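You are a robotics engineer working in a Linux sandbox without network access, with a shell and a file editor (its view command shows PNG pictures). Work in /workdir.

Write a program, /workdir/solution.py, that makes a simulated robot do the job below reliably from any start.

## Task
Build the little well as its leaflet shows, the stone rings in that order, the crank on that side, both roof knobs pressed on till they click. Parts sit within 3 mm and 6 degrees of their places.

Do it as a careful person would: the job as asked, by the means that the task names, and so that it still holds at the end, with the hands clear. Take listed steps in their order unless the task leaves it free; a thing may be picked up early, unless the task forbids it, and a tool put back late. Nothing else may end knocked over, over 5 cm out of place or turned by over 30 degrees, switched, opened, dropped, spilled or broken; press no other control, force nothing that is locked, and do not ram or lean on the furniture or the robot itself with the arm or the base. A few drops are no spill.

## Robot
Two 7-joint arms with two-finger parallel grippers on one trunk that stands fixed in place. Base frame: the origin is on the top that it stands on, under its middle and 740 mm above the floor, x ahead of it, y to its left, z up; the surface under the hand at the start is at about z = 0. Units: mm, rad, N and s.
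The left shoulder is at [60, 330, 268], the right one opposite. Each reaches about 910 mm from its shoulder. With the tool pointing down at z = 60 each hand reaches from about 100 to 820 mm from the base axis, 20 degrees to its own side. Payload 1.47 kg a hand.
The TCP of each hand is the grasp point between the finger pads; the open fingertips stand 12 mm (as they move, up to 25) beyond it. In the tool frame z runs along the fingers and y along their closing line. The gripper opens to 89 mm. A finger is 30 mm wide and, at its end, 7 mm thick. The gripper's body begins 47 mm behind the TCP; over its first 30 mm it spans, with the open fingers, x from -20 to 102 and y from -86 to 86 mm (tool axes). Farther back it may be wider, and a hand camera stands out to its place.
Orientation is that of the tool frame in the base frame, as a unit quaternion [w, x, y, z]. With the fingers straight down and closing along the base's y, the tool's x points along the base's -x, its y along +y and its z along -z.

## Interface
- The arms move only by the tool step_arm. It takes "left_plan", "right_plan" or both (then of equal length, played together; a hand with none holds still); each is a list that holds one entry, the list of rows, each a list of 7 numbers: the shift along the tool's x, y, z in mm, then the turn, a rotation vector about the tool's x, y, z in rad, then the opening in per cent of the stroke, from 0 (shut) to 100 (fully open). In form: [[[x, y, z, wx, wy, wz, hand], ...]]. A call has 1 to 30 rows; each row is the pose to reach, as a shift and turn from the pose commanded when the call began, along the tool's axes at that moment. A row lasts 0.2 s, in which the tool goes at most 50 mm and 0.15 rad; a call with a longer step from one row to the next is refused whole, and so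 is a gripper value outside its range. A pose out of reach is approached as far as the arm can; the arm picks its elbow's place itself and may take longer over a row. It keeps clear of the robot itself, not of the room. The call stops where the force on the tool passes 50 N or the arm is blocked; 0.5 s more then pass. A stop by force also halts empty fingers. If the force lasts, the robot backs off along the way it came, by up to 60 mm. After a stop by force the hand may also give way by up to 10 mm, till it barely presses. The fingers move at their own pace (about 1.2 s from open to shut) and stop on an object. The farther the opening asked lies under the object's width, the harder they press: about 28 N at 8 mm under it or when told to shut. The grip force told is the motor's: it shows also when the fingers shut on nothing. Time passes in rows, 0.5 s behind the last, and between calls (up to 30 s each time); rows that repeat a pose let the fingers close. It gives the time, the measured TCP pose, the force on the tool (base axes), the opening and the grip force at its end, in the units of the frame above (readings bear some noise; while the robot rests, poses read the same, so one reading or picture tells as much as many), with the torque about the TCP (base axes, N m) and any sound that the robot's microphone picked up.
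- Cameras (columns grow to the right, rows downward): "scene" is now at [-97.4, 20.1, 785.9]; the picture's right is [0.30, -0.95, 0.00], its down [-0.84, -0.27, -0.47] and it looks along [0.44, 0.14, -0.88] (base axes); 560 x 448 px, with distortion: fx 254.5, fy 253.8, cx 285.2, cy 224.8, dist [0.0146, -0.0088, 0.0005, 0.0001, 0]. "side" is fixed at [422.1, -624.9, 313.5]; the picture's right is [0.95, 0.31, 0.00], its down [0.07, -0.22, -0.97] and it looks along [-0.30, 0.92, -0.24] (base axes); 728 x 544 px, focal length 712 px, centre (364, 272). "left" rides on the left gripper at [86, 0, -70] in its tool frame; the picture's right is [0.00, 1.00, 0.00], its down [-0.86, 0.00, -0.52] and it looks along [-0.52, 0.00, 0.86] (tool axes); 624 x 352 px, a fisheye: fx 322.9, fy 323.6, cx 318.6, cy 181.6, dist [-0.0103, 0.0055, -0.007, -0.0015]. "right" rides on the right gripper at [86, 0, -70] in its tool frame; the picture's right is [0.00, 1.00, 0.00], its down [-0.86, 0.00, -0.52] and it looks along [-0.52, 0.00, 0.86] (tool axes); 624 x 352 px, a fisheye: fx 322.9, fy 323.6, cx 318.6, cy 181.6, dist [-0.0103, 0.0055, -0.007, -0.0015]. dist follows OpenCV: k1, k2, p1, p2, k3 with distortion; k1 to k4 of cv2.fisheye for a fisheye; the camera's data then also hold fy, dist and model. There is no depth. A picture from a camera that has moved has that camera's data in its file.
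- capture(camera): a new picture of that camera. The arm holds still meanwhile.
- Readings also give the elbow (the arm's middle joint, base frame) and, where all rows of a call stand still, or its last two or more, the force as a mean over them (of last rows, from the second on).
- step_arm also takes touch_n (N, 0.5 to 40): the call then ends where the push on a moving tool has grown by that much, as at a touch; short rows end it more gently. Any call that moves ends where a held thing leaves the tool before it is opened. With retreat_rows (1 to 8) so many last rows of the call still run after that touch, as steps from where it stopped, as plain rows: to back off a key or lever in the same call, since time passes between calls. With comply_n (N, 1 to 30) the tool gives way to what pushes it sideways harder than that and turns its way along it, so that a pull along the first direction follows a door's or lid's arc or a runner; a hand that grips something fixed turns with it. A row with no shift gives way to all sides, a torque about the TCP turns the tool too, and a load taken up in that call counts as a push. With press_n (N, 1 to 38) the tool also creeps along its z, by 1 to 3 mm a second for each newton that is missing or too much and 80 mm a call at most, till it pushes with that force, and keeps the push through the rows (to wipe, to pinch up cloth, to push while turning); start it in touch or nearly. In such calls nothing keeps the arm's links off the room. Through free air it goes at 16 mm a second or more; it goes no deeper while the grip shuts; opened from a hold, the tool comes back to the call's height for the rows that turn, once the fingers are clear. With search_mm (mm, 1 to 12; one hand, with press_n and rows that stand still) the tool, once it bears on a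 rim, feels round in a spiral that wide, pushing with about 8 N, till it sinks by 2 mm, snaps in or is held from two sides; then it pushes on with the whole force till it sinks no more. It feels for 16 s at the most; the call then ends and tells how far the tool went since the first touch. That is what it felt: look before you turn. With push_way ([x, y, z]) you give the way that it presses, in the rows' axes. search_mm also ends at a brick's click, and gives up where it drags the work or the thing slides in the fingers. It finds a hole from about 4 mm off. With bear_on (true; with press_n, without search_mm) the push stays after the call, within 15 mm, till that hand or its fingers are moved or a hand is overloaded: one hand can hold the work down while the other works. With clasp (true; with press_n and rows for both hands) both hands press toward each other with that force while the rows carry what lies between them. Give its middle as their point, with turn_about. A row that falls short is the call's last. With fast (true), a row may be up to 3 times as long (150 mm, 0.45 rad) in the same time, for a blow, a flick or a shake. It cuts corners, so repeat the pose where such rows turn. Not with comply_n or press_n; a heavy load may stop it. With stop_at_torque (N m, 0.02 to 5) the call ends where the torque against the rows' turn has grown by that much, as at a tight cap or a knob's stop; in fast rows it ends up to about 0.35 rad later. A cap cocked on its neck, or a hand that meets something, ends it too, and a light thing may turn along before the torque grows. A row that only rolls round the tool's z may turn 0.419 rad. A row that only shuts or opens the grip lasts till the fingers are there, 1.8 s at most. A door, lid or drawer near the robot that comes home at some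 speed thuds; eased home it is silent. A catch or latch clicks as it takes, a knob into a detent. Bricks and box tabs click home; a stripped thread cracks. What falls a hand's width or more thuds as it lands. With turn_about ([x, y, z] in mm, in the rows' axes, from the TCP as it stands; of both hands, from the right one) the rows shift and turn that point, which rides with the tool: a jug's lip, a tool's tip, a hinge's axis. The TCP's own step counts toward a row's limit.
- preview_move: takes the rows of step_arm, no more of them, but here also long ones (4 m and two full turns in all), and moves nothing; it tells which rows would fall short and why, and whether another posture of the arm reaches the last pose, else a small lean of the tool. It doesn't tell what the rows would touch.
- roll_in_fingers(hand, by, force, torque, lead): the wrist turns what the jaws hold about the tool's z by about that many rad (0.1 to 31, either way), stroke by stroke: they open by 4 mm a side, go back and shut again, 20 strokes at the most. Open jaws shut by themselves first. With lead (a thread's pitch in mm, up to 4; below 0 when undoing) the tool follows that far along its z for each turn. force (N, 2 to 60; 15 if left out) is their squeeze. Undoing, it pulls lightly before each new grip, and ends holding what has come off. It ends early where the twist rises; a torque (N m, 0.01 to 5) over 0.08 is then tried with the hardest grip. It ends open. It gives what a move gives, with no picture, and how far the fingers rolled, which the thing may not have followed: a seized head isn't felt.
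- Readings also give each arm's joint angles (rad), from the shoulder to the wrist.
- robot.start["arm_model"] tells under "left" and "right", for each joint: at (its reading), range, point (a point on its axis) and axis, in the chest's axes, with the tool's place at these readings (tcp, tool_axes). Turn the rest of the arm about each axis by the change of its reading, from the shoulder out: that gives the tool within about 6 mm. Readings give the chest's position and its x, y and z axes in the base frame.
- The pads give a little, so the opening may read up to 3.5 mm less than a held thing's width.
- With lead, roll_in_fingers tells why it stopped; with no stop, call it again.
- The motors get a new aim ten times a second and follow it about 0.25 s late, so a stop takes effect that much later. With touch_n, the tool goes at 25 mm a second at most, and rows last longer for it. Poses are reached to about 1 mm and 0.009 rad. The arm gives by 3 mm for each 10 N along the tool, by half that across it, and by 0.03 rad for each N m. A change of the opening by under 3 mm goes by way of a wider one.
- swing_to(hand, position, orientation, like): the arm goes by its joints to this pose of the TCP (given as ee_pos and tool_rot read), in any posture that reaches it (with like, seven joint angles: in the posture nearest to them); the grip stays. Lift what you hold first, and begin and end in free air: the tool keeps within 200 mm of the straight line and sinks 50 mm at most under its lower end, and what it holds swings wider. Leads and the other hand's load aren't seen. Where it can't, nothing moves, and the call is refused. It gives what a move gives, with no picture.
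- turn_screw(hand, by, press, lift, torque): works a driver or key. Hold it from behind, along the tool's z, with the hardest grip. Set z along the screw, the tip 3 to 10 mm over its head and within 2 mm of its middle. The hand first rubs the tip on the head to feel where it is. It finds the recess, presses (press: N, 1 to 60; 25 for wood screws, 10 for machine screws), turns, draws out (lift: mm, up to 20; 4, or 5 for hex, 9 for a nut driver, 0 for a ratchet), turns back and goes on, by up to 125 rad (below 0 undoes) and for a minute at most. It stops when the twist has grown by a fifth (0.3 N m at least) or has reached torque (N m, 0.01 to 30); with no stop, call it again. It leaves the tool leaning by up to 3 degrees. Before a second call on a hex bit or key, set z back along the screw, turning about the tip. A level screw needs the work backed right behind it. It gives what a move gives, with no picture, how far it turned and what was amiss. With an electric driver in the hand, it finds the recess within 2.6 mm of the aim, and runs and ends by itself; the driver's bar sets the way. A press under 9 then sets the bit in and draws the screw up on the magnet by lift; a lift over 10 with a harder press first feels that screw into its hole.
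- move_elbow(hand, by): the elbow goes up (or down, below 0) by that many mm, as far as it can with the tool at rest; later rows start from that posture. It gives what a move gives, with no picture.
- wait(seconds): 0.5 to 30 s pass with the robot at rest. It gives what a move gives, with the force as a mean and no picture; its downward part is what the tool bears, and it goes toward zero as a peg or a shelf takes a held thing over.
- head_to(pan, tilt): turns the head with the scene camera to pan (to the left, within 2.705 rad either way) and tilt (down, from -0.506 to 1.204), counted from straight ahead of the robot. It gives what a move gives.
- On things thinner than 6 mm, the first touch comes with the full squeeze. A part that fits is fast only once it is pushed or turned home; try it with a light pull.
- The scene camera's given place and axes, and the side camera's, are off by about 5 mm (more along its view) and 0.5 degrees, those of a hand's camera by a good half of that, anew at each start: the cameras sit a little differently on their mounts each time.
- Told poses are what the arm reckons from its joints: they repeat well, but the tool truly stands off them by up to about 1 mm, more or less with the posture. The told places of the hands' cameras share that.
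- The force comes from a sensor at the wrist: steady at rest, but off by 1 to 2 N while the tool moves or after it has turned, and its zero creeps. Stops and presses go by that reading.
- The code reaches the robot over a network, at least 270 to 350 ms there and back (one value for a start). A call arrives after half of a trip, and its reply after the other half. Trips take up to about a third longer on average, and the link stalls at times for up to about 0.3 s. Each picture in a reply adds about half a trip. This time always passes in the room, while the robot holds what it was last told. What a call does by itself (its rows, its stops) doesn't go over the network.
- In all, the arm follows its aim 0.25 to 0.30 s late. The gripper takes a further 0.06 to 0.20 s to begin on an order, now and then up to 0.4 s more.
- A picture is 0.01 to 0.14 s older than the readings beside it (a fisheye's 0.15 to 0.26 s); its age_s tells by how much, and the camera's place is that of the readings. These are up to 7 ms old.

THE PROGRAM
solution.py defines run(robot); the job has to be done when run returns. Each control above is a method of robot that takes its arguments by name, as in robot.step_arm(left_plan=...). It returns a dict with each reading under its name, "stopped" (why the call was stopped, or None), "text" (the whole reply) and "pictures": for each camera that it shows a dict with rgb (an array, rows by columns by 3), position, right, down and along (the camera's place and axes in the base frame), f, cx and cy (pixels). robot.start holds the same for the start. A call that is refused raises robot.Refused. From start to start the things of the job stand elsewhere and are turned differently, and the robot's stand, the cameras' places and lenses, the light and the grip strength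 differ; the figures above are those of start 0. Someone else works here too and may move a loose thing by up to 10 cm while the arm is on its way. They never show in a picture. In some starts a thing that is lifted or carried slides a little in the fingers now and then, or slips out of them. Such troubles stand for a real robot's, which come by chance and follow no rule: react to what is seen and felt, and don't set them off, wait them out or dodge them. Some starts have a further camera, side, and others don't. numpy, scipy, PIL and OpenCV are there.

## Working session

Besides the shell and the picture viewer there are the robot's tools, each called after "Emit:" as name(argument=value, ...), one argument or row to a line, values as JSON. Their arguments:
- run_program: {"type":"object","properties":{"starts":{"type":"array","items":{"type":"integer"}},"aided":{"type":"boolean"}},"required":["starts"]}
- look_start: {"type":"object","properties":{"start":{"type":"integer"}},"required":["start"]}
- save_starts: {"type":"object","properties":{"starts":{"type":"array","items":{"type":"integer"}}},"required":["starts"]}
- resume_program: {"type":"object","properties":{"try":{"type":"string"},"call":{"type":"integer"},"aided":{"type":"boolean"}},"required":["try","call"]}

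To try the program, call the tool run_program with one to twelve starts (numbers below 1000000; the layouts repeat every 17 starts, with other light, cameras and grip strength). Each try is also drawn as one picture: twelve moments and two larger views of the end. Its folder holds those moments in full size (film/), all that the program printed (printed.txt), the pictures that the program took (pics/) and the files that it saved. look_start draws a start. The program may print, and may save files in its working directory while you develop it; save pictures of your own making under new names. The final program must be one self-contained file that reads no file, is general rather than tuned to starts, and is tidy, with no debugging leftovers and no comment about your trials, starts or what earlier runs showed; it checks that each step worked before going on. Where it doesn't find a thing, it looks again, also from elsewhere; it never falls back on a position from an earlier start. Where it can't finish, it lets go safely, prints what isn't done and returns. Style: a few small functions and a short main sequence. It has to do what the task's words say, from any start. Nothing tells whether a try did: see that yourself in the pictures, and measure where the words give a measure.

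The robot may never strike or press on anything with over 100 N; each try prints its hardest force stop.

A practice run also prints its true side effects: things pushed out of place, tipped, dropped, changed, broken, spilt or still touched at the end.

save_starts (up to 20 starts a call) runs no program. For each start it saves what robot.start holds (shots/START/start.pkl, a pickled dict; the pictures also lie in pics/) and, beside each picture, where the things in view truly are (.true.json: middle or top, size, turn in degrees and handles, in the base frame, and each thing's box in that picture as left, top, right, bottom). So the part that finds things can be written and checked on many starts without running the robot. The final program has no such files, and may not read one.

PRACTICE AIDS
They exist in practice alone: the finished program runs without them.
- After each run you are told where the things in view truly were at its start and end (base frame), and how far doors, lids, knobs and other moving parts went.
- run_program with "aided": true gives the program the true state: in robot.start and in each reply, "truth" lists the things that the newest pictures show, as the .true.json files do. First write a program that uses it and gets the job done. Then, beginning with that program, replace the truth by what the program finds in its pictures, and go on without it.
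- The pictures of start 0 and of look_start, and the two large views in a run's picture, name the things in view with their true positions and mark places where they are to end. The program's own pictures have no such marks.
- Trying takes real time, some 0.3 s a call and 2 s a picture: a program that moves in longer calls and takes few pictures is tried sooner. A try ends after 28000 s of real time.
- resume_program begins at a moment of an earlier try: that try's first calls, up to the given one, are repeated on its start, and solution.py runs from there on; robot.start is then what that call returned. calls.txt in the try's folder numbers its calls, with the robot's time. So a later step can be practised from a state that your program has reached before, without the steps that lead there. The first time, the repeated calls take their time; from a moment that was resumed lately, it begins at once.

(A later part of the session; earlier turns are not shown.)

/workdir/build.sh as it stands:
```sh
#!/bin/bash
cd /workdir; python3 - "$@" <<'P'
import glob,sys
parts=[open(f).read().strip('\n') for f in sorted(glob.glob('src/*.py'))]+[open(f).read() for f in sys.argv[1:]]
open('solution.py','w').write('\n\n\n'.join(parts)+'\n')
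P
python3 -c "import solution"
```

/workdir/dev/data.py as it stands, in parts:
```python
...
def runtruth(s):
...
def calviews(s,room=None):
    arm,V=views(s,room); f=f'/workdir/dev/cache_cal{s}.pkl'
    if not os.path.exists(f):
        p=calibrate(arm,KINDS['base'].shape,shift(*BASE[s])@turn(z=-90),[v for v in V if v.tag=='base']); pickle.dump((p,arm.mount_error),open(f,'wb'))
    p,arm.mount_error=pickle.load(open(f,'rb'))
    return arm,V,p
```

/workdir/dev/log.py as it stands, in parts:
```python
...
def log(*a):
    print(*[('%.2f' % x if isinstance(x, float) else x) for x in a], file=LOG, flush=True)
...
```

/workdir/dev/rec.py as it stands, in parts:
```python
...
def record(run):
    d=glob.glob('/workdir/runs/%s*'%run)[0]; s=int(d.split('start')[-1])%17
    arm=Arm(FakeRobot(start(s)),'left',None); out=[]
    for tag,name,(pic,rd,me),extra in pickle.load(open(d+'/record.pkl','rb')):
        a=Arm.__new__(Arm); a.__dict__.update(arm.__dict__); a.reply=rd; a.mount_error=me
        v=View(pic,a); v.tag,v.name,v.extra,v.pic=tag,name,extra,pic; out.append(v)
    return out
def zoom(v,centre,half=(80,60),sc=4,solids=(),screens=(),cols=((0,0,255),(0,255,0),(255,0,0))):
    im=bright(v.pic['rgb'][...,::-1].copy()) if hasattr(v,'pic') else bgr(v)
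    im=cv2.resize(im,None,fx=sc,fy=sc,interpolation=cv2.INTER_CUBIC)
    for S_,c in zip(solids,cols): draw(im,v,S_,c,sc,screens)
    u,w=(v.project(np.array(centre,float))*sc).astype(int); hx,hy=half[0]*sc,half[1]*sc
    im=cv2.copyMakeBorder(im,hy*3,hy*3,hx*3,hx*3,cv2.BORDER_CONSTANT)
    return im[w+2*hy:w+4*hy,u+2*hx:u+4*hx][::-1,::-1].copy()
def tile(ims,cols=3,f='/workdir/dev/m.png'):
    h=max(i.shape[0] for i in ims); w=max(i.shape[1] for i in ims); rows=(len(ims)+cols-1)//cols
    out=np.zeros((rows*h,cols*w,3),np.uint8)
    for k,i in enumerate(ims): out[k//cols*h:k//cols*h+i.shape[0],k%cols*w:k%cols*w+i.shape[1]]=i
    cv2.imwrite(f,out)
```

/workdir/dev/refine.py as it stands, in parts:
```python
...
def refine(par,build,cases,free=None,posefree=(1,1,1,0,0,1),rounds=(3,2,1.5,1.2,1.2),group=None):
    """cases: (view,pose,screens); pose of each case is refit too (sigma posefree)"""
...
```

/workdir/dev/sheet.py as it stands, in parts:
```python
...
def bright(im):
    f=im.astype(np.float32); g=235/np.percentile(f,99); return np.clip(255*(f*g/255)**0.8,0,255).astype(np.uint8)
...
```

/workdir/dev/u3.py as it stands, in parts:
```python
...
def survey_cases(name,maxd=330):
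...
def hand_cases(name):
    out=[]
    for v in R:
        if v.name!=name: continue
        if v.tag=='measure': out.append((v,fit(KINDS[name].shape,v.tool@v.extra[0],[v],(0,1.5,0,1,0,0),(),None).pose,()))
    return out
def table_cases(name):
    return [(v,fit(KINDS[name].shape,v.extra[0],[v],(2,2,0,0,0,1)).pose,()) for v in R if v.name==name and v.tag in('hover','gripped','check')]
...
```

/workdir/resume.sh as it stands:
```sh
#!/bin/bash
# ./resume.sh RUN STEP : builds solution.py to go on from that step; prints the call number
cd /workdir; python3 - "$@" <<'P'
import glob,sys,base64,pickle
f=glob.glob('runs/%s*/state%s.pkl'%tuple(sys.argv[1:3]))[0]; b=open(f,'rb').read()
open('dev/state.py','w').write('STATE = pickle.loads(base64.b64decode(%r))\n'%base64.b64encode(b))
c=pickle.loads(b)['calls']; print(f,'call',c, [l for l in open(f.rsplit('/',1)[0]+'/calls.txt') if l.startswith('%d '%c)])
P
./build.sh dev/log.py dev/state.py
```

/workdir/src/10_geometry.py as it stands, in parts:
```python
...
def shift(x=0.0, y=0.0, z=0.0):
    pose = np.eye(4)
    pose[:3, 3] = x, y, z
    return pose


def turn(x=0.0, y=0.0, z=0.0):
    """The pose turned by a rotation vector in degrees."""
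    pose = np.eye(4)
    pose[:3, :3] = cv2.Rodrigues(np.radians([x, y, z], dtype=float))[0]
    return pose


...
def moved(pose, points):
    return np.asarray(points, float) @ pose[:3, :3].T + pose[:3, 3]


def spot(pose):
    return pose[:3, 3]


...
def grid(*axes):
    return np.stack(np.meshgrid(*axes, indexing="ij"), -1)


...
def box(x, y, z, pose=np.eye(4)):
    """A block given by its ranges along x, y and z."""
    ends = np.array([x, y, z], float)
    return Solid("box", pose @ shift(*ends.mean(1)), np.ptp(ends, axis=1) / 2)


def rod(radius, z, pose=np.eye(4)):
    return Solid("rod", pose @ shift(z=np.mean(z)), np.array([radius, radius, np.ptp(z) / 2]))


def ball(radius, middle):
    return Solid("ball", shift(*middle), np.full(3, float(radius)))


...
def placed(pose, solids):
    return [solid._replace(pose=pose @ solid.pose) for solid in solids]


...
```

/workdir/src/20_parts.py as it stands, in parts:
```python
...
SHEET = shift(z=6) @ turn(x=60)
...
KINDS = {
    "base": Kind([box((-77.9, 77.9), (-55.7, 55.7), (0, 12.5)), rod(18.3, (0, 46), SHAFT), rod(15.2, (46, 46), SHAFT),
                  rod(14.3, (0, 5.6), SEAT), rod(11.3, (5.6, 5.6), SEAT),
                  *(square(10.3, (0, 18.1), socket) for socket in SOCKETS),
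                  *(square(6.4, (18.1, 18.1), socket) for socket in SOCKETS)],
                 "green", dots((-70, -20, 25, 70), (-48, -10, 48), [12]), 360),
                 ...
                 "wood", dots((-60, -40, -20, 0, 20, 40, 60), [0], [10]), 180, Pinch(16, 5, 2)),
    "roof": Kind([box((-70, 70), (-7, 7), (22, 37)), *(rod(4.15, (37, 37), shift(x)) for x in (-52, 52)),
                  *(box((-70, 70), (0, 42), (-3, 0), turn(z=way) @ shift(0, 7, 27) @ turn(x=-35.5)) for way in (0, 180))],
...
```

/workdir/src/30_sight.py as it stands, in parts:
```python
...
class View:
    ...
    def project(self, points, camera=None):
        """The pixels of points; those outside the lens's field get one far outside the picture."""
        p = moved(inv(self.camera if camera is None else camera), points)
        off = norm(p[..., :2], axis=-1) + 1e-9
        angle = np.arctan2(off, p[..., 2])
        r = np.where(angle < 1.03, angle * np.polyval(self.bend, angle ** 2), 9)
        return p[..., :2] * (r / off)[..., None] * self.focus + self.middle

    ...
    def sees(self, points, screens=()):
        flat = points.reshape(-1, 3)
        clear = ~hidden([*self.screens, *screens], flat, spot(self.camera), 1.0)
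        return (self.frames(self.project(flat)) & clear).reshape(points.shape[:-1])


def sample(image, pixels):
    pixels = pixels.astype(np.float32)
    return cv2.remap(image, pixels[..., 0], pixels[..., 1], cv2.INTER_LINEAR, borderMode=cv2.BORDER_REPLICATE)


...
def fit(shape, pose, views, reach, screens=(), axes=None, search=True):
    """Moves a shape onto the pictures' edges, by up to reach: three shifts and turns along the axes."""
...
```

Emit:
resume_program(
  try="015_start9",
  call=182,
)

```text
start 9: the program crashed; ended at 322 s after 1 calls; force stops 0; side effects: none; picture: runs/016_start9/film.png
truly, at the start (base frame, mm): grey stone ring middle [386.0, -2.0, 6.0], turned 102.0 degrees; cream stone ring middle [121.0, 8.0, 6.0], turned -17.0 degrees; grey stone ring middle [298.0, 19.0, 6.0], turned -71.0 degrees; red stone ring middle [216.0, -83.0, 6.0], turned 117.0 degrees; well post middle [200.0, 313.0, 84.0], turned -178.0 degrees; well post middle [260.0, 315.0, 84.0], turned -178.0 degrees; windlass middle [396.0, 144.0, 6.0], turned -90.0 degrees; tie beam middle [325.0, 239.0, 5.0], turned 89.0 degrees; well roof middle [375.0, 387.0, 18.0], turned -164.0 degrees; toy pail middle [413.0, 267.0, 17.0], turned 82.0 degrees; roof knob middle [138.0, 66.0, 9.0], turned 52.0 degrees; roof knob middle [154.0, -142.0, 9.0], turned -77.0 degrees; well leaflet middle [575.0, 156.0, 133.0], turned -91.0 degrees; post block middle [231.0, 308.0, 12.0], turned 92.0 degrees; burner cap middle [406.0, -235.0, 7.0], turned 90.0 degrees; well base middle [236.0, 150.0, 30.0], turned -90.0 degrees
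truly, at the end (base frame, mm): grey stone ring middle [244.0, 151.0, 20.0], turned 147.0 degrees; cream stone ring middle [244.0, 150.0, 32.0], turned -90.0 degrees; grey stone ring middle [244.0, 150.0, 44.0], turned -41.0 degrees; red stone ring middle [244.0, 150.0, 56.0], turned 164.0 degrees; well post middle [248.0, 98.0, 92.0], turned -90.0 degrees; well post middle [248.0, 202.0, 92.0], turned -90.0 degrees; windlass middle [248.0, 138.0, 94.0], turned -89.0 degrees; tie beam middle [325.0, 239.0, 5.0], turned 89.0 degrees; well roof middle [375.0, 387.0, 18.0], turned -164.0 degrees; toy pail middle [203.0, 196.0, 31.0], turned 90.0 degrees; roof knob middle [138.0, 66.0, 9.0], turned 52.0 degrees; roof knob middle [154.0, -142.0, 9.0], turned -77.0 degrees; well base middle [236.0, 150.0, 30.0], turned -90.0 degrees; post block middle [231.0, 308.0, 12.0], turned 92.0 degrees; well leaflet middle [575.0, 156.0, 133.0], turned -91.0 degrees; gas ring middle [296.0, -490.0, 42.0], turned -90.0 degrees
Traceback (most recent call last):
  File "solution.py", line 1159, in run
    held = pick(arm, room, part, room.base.pose @ place.pose)
  File "solution.py", line 1000, in pick
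    holds, costs = hold_options(arm, room, part, goal)
                   ~~~~~~~~~~~~^^^^^^^^^^^^^^^^^^^^^^^
  File "solution.py", line 955, in hold_options
    holds = yaws @ np.array([grasp(kind, lean) for lean in LEANS])[:, None]
                             ~~~~~^^^^^^^^^^^^
  File "solution.py", line 915, in grasp
    width, height, floor = kind.pinch
    ^^^^^^^^^^^^^^^^^^^^
ValueError: too many values to unpack (expected 3)
```

```bash
cd /workdir && cat > lg.sh <<'E'
#!/bin/bash
grep -v "STOP step_arm stopped in row .* (left hand): the force on the tool changed" /workdir/runs/$1*/log.txt | cut -c1-${2:-220}
E
chmod +x lg.sh; ./lg.sh 016 400
```

```text
== STEP 8 beam clock 320.80 cpu 0.41 call 182
```

```bash
cd /workdir && sed -i 's/    width, height, floor = kind.pinch$/    width, height, floor, _ = kind.pinch/' src/60_job.py && ./resume.sh 015 8
```

```text
runs/015_start9/state8.pkl call 182 ['182 320.8 s capture\n']
```

Emit:
resume_program(
  try="015_start9",
  call=182,
)

```text
start 9: the program ran to its end; ended at 492 s after 106 calls; force stops 0; side effects: none; picture: runs/017_start9/film.png
truly, at the start (base frame, mm): grey stone ring middle [386.0, -2.0, 6.0], turned 102.0 degrees; cream stone ring middle [121.0, 8.0, 6.0], turned -17.0 degrees; grey stone ring middle [298.0, 19.0, 6.0], turned -71.0 degrees; red stone ring middle [216.0, -83.0, 6.0], turned 117.0 degrees; well post middle [200.0, 313.0, 84.0], turned -178.0 degrees; well post middle [260.0, 315.0, 84.0], turned -178.0 degrees; windlass middle [396.0, 144.0, 6.0], turned -90.0 degrees; tie beam middle [325.0, 239.0, 5.0], turned 89.0 degrees; well roof middle [375.0, 387.0, 18.0], turned -164.0 degrees; toy pail middle [413.0, 267.0, 17.0], turned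 82.0 degrees; roof knob middle [138.0, 66.0, 9.0], turned 52.0 degrees; roof knob middle [154.0, -142.0, 9.0], turned -77.0 degrees; well leaflet middle [575.0, 156.0, 133.0], turned -91.0 degrees; post block middle [231.0, 308.0, 12.0], turned 92.0 degrees; burner cap middle [406.0, -235.0, 7.0], turned 90.0 degrees; well base middle [236.0, 150.0, 30.0], turned -90.0 degrees
truly, at the end (base frame, mm): grey stone ring middle [244.0, 151.0, 20.0], turned 147.0 degrees; cream stone ring middle [245.0, 150.0, 32.0], turned -90.0 degrees; grey stone ring middle [244.0, 150.0, 44.0], turned -41.0 degrees; red stone ring middle [244.0, 150.0, 56.0], turned 164.0 degrees; well post middle [249.0, 98.0, 92.0], turned -90.0 degrees; well post middle [250.0, 202.0, 92.0], turned -90.0 degrees; windlass middle [250.0, 139.0, 94.0], turned -90.0 degrees; tie beam middle [257.0, 149.0, 131.0], turned 90.0 degrees; well roof middle [255.0, 149.0, 146.0], turned 90.0 degrees; toy pail middle [203.0, 196.0, 31.0], turned 90.0 degrees; roof knob middle [256.0, 202.0, 173.0], turned 157.0 degrees; roof knob middle [256.0, 98.0, 173.0], turned -64.0 degrees; well base middle [236.0, 150.0, 30.0], turned -90.0 degrees; post block middle [231.0, 308.0, 12.0], turned 92.0 degrees; well leaflet middle [575.0, 156.0, 133.0], turned -91.0 degrees; gas ring middle [296.0, -490.0, 42.0], turned -90.0 degrees
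```

```bash
cd /workdir && ./lg.sh 017 400
```

```text
== STEP 8 beam clock 320.80 cpu 0.44 call 182
look beam 0.65 [-0.41 -0.36  0.    0.    0.   -0.01]
down [-0.51  0.47 -0.41  0.16 -0.   -0.14] [-0.1  0.   0. ]
shut 16.10 [-0.51  0.37 -0.41  0.16 -0.   -0.14] [-0.5  0.2  0. ]
lifted None 16.10 [ 0.  -0.2 -0.2]
measure loose 0.62 [ 0.02 -0.71  3.02 -0.05  2.23 -0.25] firm 0.73 [ 0.13 -0.77  0.2   0.01 -0.01 -0.18] foot [ 0.13 -0.77  0.2 ]
measure loose 0.67 [-0.1   0.14  0.42 -0.05 -0.33  0.08] firm 0.67 [ 0.04  0.14  0.1  -0.04 -0.14  0.08] foot [0.03 0.15 0.1 ]
base 0.53 0.98 [-0.29 -0.44 -0.05 -0.1 ]
post 0.59 1.38 [ 52.19  17.48 171.24] [51.94 20.37 14.26]
post 0.51 1.59 [-51.74  16.35 170.79] [-51.46  20.6   13.84]
enter 0 short 39.69 foot [ 0.23  0.26 39.69] [-0.1  0.1  0.2]
home short -0.21 [ 0.  -0.3  0.6]
check 0.70 0.84 [ 0.17 -1.51 -0.24 -0.   -0.   -0.04]
== STEP 9 roof clock 359.90 cpu 3.07 call 207
look roof 0.47 [ 0.35 -0.39  0.    0.    0.   -0.  ]
down [-0.32  0.1   0.27 -0.11 -0.02 -0.13] [-0.2  0.   0.1]
shut 14.00 [ 0.45 -0.41  0.27 -0.13  0.1  -0.13] [-0.1  0.2  0.4]
lifted None 14.00 [-0.1  0.  -0.4]
measure loose 0.69 [-0.91  1.12  0.35  0.13 -0.01 -0.14] firm 0.55 [-0.79  0.77  0.18 -0.36  0.08 -0.26] foot [-0.74  0.98  0.18]
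measure loose 0.69 [-0.15  0.35  0.16  0.49 -0.09  0.12] firm 0.69 [-0.12  0.35  0.11  0.49 -0.09  0.12] foot [-0.17  0.07  0.11]
base 0.78 0.22 [0.9  0.26 0.19 0.26]
post 0.60 0.11 [ 48.63  16.17 171.17] [52.03 20.42 14.27]
post 0.00 0.00 [-51.74  16.35 170.79] [-51.46  20.6   13.84]
enter 0 short 30.24 foot [-0.04  0.46 30.24] [ 0.   0.3 -0.4]
home short 12.44 [ 0.2 -0.2  0.9]
check 0.31 0.76 [-2.13  3.61  1.46  0.    0.   -0.42]
== STEP 10 knob clock 398.50 cpu 7.63 call 232
look knob 0.54 [-0.47 -0.61  0.    0.    0.    0.  ]
down [-0.12  0.18  0.38 -0.09 -0.07 -0.04] [ 0.  -0.1 -0.3]
shut 14.30 [-0.05  0.06  0.18 -0.02 -0.16 -0.04] [-0.2 -0.3  0.1]
lifted None 14.30 [ 0.1  0.1 -0.3]
measure loose 0.55 [-1.18 -0.75  0.55 -0.04 -1.53  0.  ] firm 0.50 [-0.7  -0.63 -0.   -0.07 -0.23  0.  ] foot [-0.74 -0.61 -0.  ]
measure loose 0.59 [-0.64 -0.77  0.99 -0.07 -1.54  0.01] firm 0.51 [ 0.12 -0.57  0.02 -0.03 -0.3  -0.  ] foot [ 0.07 -0.56  0.02]
base 0.49 0.57 [-0.01  1.39 -0.41  0.33]
post 0.26 0.17 [ 50.26  18.91 171.25] [51.94 20.26 14.26]
post 0.45 0.53 [-51.88  19.47 170.83] [-51.7   20.16  13.83]
enter 0 short 8.90 foot [-0.27 -0.13  8.9 ] [-0.2  0.1 -0.4]
  TEXT heard: snap
press 4 short 6.80 [-0.2  0.3  0.6] t
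press 8 short 7.00 [-0.1 -0.1  0.5] t
press 14 short 4.20 [ 0.  -0.1  1.4] t
press 20 short 4.10 [ 0.  -0.1  1.4] t
press 28 short 3.70 [-1.3  1.6 22.9] ]
home short 3.70 [-1.3  1.6 22.9]
check 0.21 1.00 [ 0.29  1.4   0.38 -0.   -0.   -0.  ]
== STEP 11 knob clock 445.10 cpu 10.74 call 260
look knob 0.43 [-2.79 -1.58  0.    0.    0.   -0.  ]
down [-0.28  0.33  0.68  0.23  0.11 -0.12] [ 0.1 -0.2  0. ]
shut 14.30 [-0.28  0.33  0.28  0.23  0.11 -0.12] [ 0.2 -0.1  0.1]
lifted None 14.30 [ 0.2 -0.3 -0.5]
measure loose 0.60 [-1.18 -0.1   0.41  0.03 -1.86  0.  ] firm 0.58 [-0.85 -0.12 -0.01  0.02 -0.31  0.  ] foot [-0.9  -0.12 -0.01]
measure loose 0.49 [ 0.19  0.32 -0.47  0.02 -1.27 -0.  ] firm 0.49 [-0.26  0.34 -0.01  0.02 -0.07 -0.  ] foot [-0.27  0.33 -0.01]
base 0.59 0.75 [-0.1  -1.32  0.66 -0.5 ]
post 0.43 0.58 [ 52.2   19.46 171.26] [51.82 20.11 14.26]
post 0.00 0.00 [-51.88  19.47 170.83] [-51.7   20.16  13.83]
enter 0 short 8.47 foot [-0.16  0.43  8.47] [-0.2  0.1 -0.5]
  TEXT heard: snap
press 4 short 6.37 [ 0.2 -0.2  0.7] t
press 8 short 6.27 [ 0.2 -0.1  0.5] t
press 14 short 4.07 [-0.3  0.8  1.2] t
  TEXT heard: pop
press 20 short 4.17 [-0.3  0.   2.9] t
  TEXT heard: snap
press 28 short 3.17 [-1.2  2.3 23.1] p
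home short 3.17 [-1.2  2.3 23.1]
check 0.45 0.80 [-1.8   4.48  3.87  0.   -0.   -0.06]
```

View /workdir/runs/017_start9/film.png

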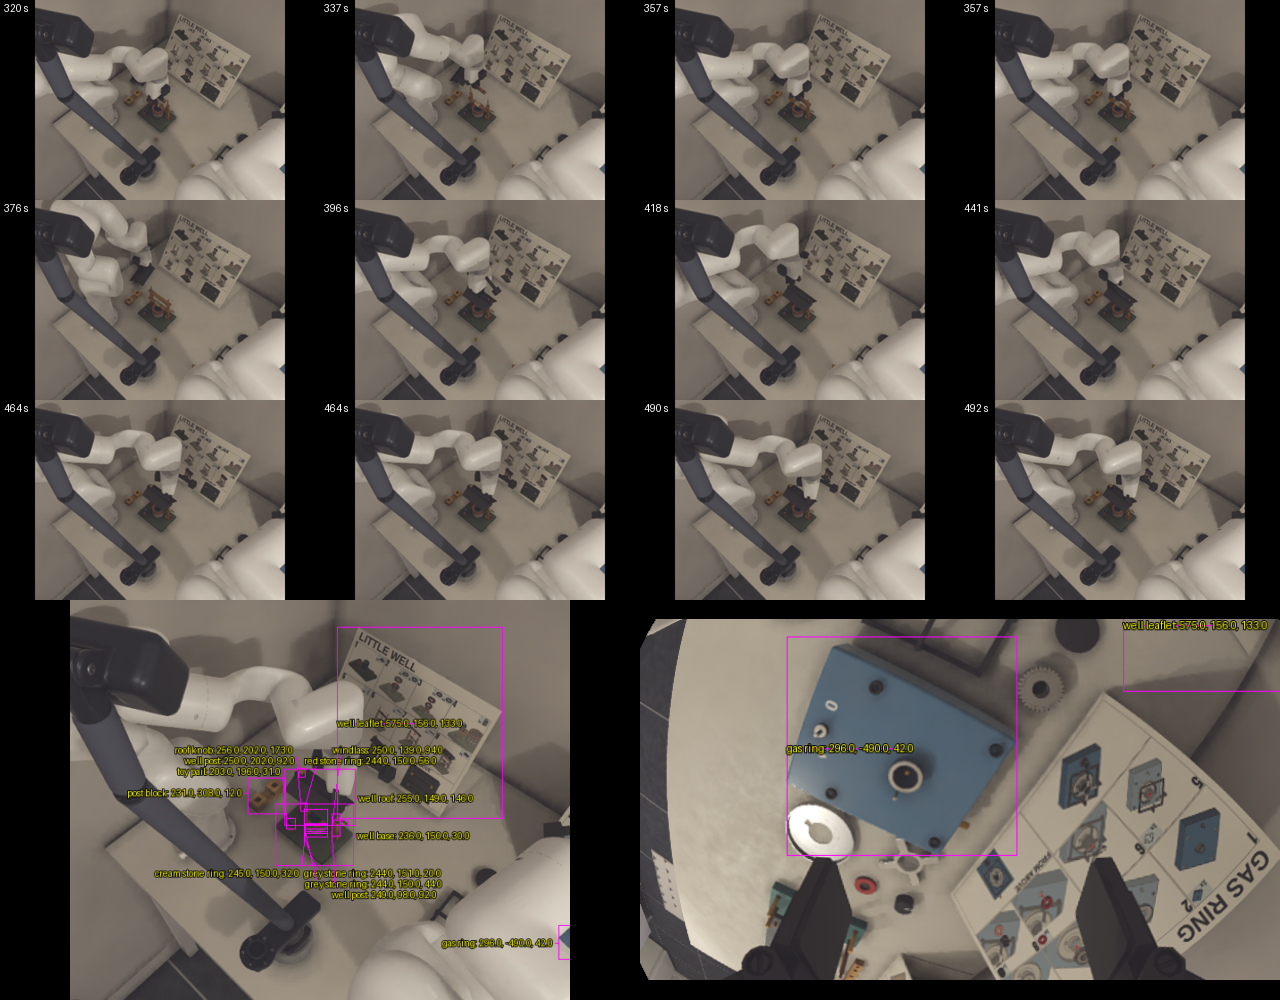

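```bash
cd /workdir
cat > dev/u1.py <<'E'
from rec import *
R=record('017')
for i,v in enumerate(R): print(i,v.tag,v.name,end=' | ')
ims=[bright(R[i].pic['rgb'][::-1,::-1,::-1].copy()) for i in (2,3,6,8,9,10,13,16,17,19,20,27)]
tile(ims,3)
E
cd dev; python3 u1.py
```

```text
0 hover beam | 1 gripped beam | 2 measure beam | 3 measure beam | 4 down beam | 5 down beam | 6 check beam | 7 hover roof | 8 gripped roof | 9 measure roof | 10 measure roof | 11 down roof | 12 down roof | 13 check roof | 14 hover knob | 15 gripped knob | 16 measure knob | 17 measure knob | 18 down knob | 19 down knob | 20 check knob | 21 hover knob | 22 gripped knob | 23 measure knob | 24 measure knob | 25 down knob | 26 down knob | 27 check knob | 
```

View /workdir/dev/m.png

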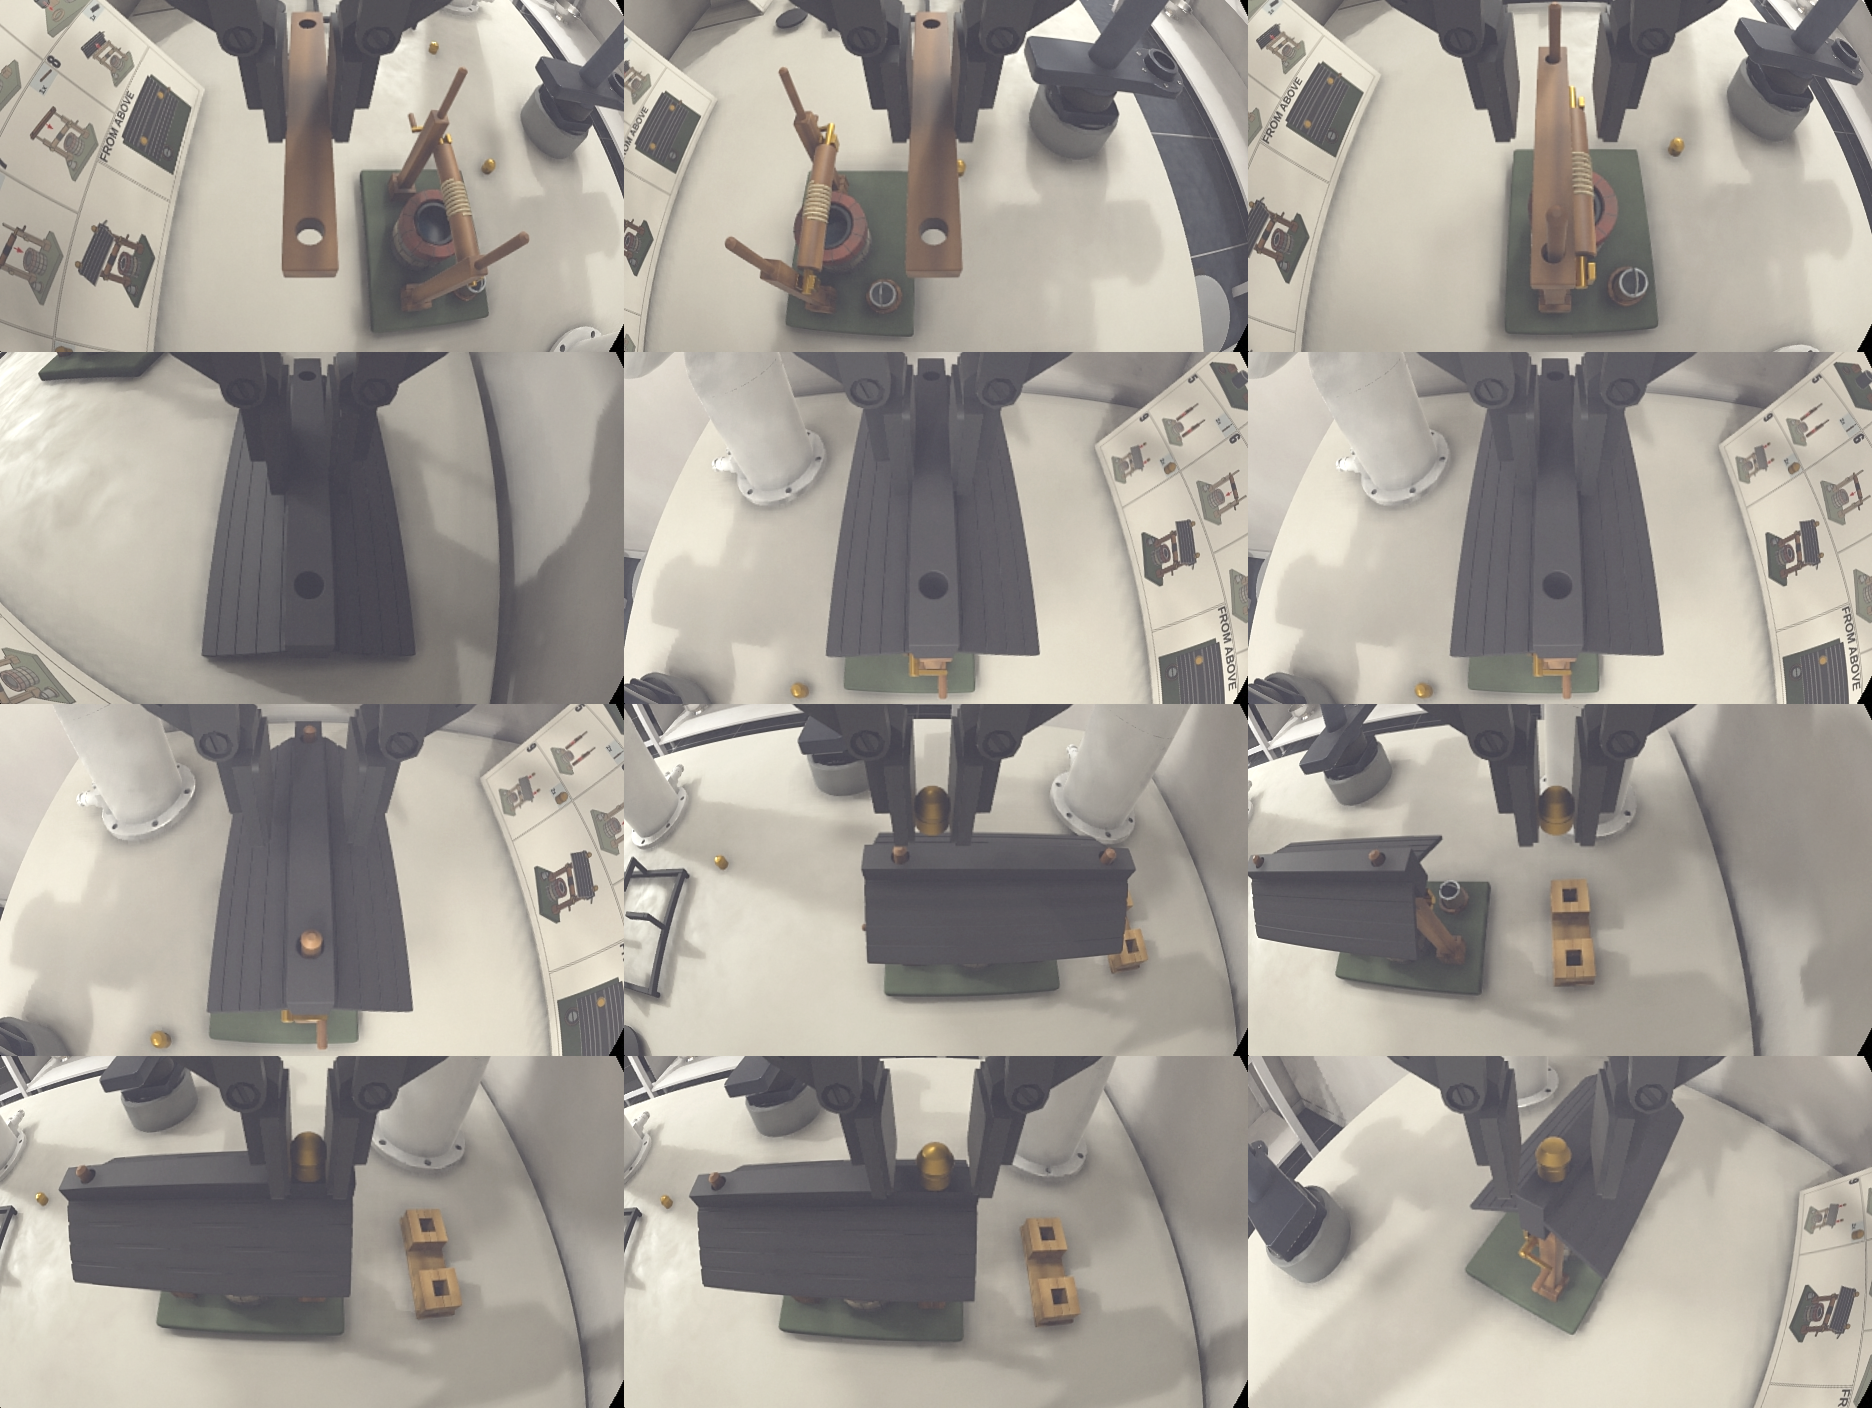

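```bash
cd /workdir && cat > dev/u1.py <<'E'
from rec import *
R=record('017'); B=R[17].extra[1]; P=B@shift(-0.5,19.3,127)
sh=KINDS['roof'].shape
ims=[zoom(R[17],moved(P,(-65,0,15)),(55,55),6,[placed(P,sh)]),zoom(R[27],moved(P,(65,0,15)),(55,55),6,[placed(P,sh)]),zoom(R[2],moved(B,(-52,16,160)),(33,33),10)]
tile(ims,3)
E
cd dev; python3 u1.py
```

```text
(no output)
```

View /workdir/dev/m.png

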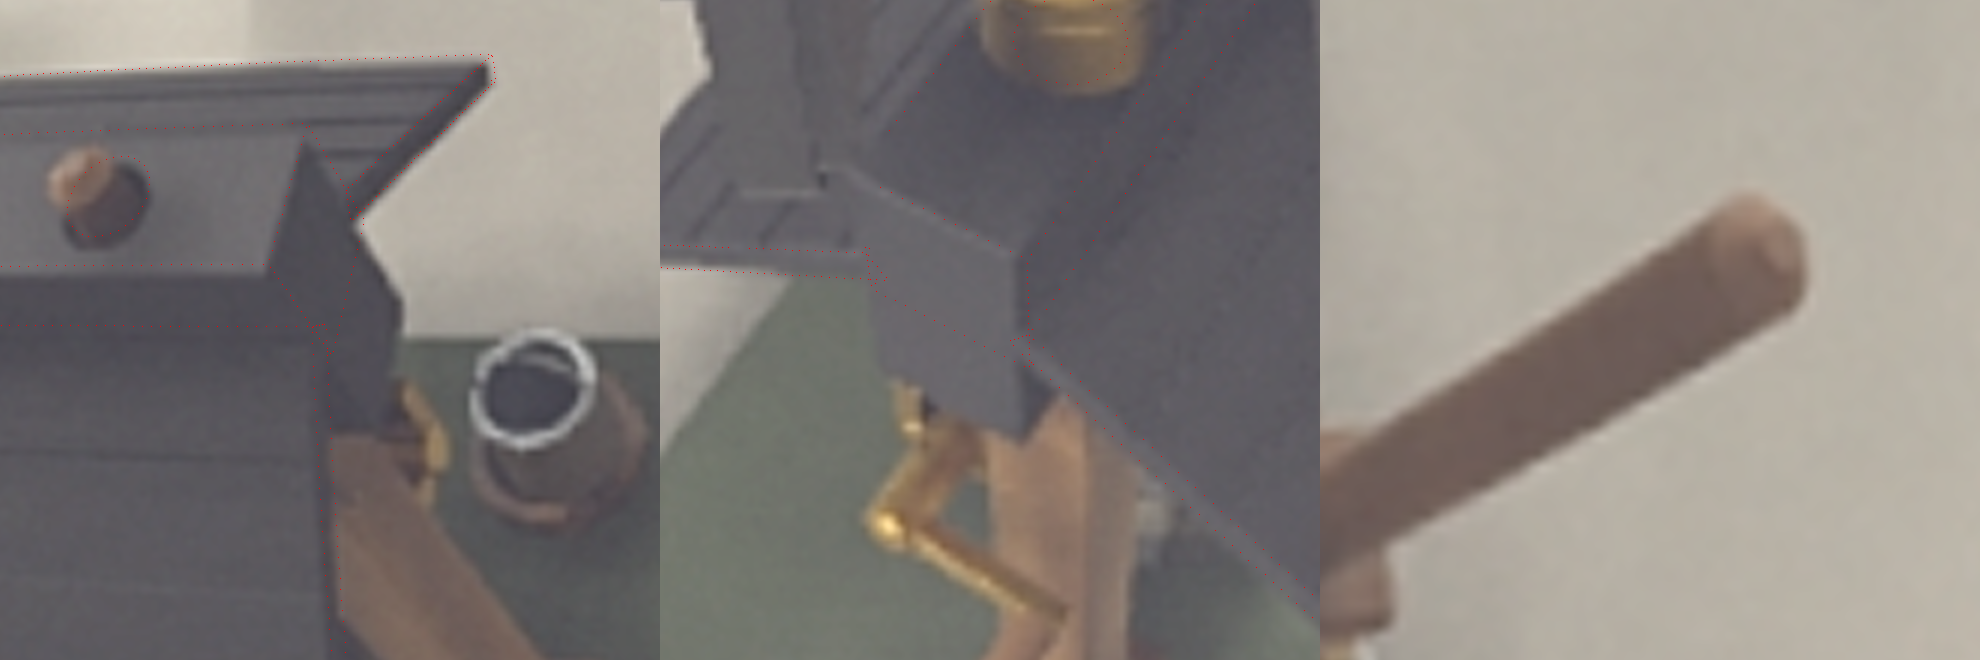

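```bash
cd /workdir
sed -i 's/box((-70, 70), (-7, 7), (22, 37))/box((-70, 70), (-7, 7), (9, 37))/' src/20_parts.py && ./build.sh dev/log.py && cat > dev/u4.py <<'E'
from u3 import *
import u3
u3.R+=record('017')
def ringm(p): return [rod(p['r'],(p['f'],p['h'])),rod(p['ri'],(p['h'],p['h']))]
for n,r in (('grey ring',26.4),('cream ring',26.4),('red ring',28.4)):
    par=dict(r=r,f=0,h=12,ri=19.1)
    c=survey_cases(n,300); print(n,len(c)); refine(par,ringm,c,['r','h','ri'],(0.5,0.5,0.2,0,0,0))
    c=hand_cases(n); print(len(c)); refine(par,ringm,c,None,(0.5,0.5,0.2,0.1,0.1,0))
def roof(p): return [box((-p['l'],p['l']),(-p['w'],p['w']),(9,p['h'])),*(rod(p['hr'],(p['h'],p['h']),shift(x)) for x in(-p['hx'],p['hx'])),*(box((-p['sl'],p['sl']),(0,p['s']),(-p['t'],0),turn(z=way)@shift(0,7,p['sz'])@turn(x=-p['a'])) for way in(0,180))]
par=dict(l=70,w=7,h=37,hr=4.15,hx=52,sl=70,s=42,t=3,sz=27,a=35.5)
c=survey_cases('roof')+hand_cases('roof')+table_cases('roof')[:2]; print(len(c)); refine(par,roof,c,None,(0.5,0.5,0.2,0.1,0.1,0.3))
def beam(p): return [box((-p['l'],p['l']),(-p['w'],p['w']),(0,p['h'])),*(rod(p['hr'],(p['h'],p['h']),shift(x)) for x in(-p['hx'],p['hx']))]
c=survey_cases('beam')+hand_cases('beam'); print(len(c)); refine(dict(l=64,w=8,h=10,hr=4.15,hx=52),beam,c,None,(0.5,0.5,0.2,0.1,0.1,0.3))
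def knob(p): return [rod(p['r'],(p['f'],p['h'])),ball(p['b'],(0,0,p['z']))]
c=hand_cases('knob')+table_cases('knob')[:2]; print(len(c)); refine(dict(r=6.6,f=0,h=6.7,b=7.2,z=10.7),knob,c,None,(0.5,0.5,0.2,0,0,0))
E
cd dev; python3 u4.py
cat > u5.py <<'E'
from rec import *
ims=[]
for s in (0,5,15):
    arm,V,bp=calviews(s); T=runtruth(s); L=[v for v in V if v.tag=='leaflet']
    P=fit(KINDS['leaflet'].shape,T['leaflet'][0],L,(8,8,0,0,0,2)).pose
    for v in L[:3]:
        print(s,norm(spot(v.camera)-moved(P@SHEET,(0,150,0))).round(),end=' ')
    row=[]
    for (u0,u1,v0,v1) in ((-100,100,185,268),(60,190,5,88)):
        g=grid(np.arange(u0,u1,1/3),np.arange(v1,v0,-1/3),[0])[:,:,0].transpose(1,0,2); pts=moved(P@SHEET,g)
        v=max(L,key=lambda v:v.sees(pts[::9,::9]).mean()/norm(spot(v.camera)-pts.mean((0,1)))**0.3)
        row.append(bright(np.clip(sample(v.rgb,v.project(pts)),0,255).astype(np.uint8)[...,::-1].copy()))
    ims.append(np.hstack(row))
tile(ims,2)
E
python3 u5.py
```

```text
grey ring 15
score 0.717 r=26.80(0.05) h=12.07(0.15) ri=19.66(0.06)
8
score 0.515 r=26.53(0.06) f=0.56(0.24) h=11.95(0.19) ri=19.14(0.05)
cream ring 22
score 0.633 r=26.76(0.05) h=12.16(0.12) ri=19.39(0.05)
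5
score 0.580 r=26.74(0.08) f=1.50(0.24) h=11.92(0.20) ri=19.02(0.06)
red ring 12
score 0.683 r=28.77(0.06) h=12.05(0.18) ri=19.54(0.07)
4
score 0.560 r=28.68(0.09) f=1.23(0.32) h=11.86(0.27) ri=19.12(0.07)
7
score 0.613 l=69.80(0.14) w=6.89(0.03) h=36.80(0.19) hr=4.26(0.05) hx=52.19(0.12) sl=70.12(0.13) s=42.01(0.18) t=0.50(0.23) sz=26.84(0.26) a=35.50(0.26)
29
score 0.712 l=63.87(0.07) w=7.95(0.02) h=10.00(0.10) hr=4.19(0.04) hx=52.05(0.07)
6
score 0.576 r=6.68(0.16) f=0.64(0.39) h=6.85(0.39) b=7.08(0.11) z=10.88(0.30)
0 284.0 0 208.0 0 194.0 5 287.0 5 210.0 5 188.0 15 303.0 15 198.0 15 220.0 
```

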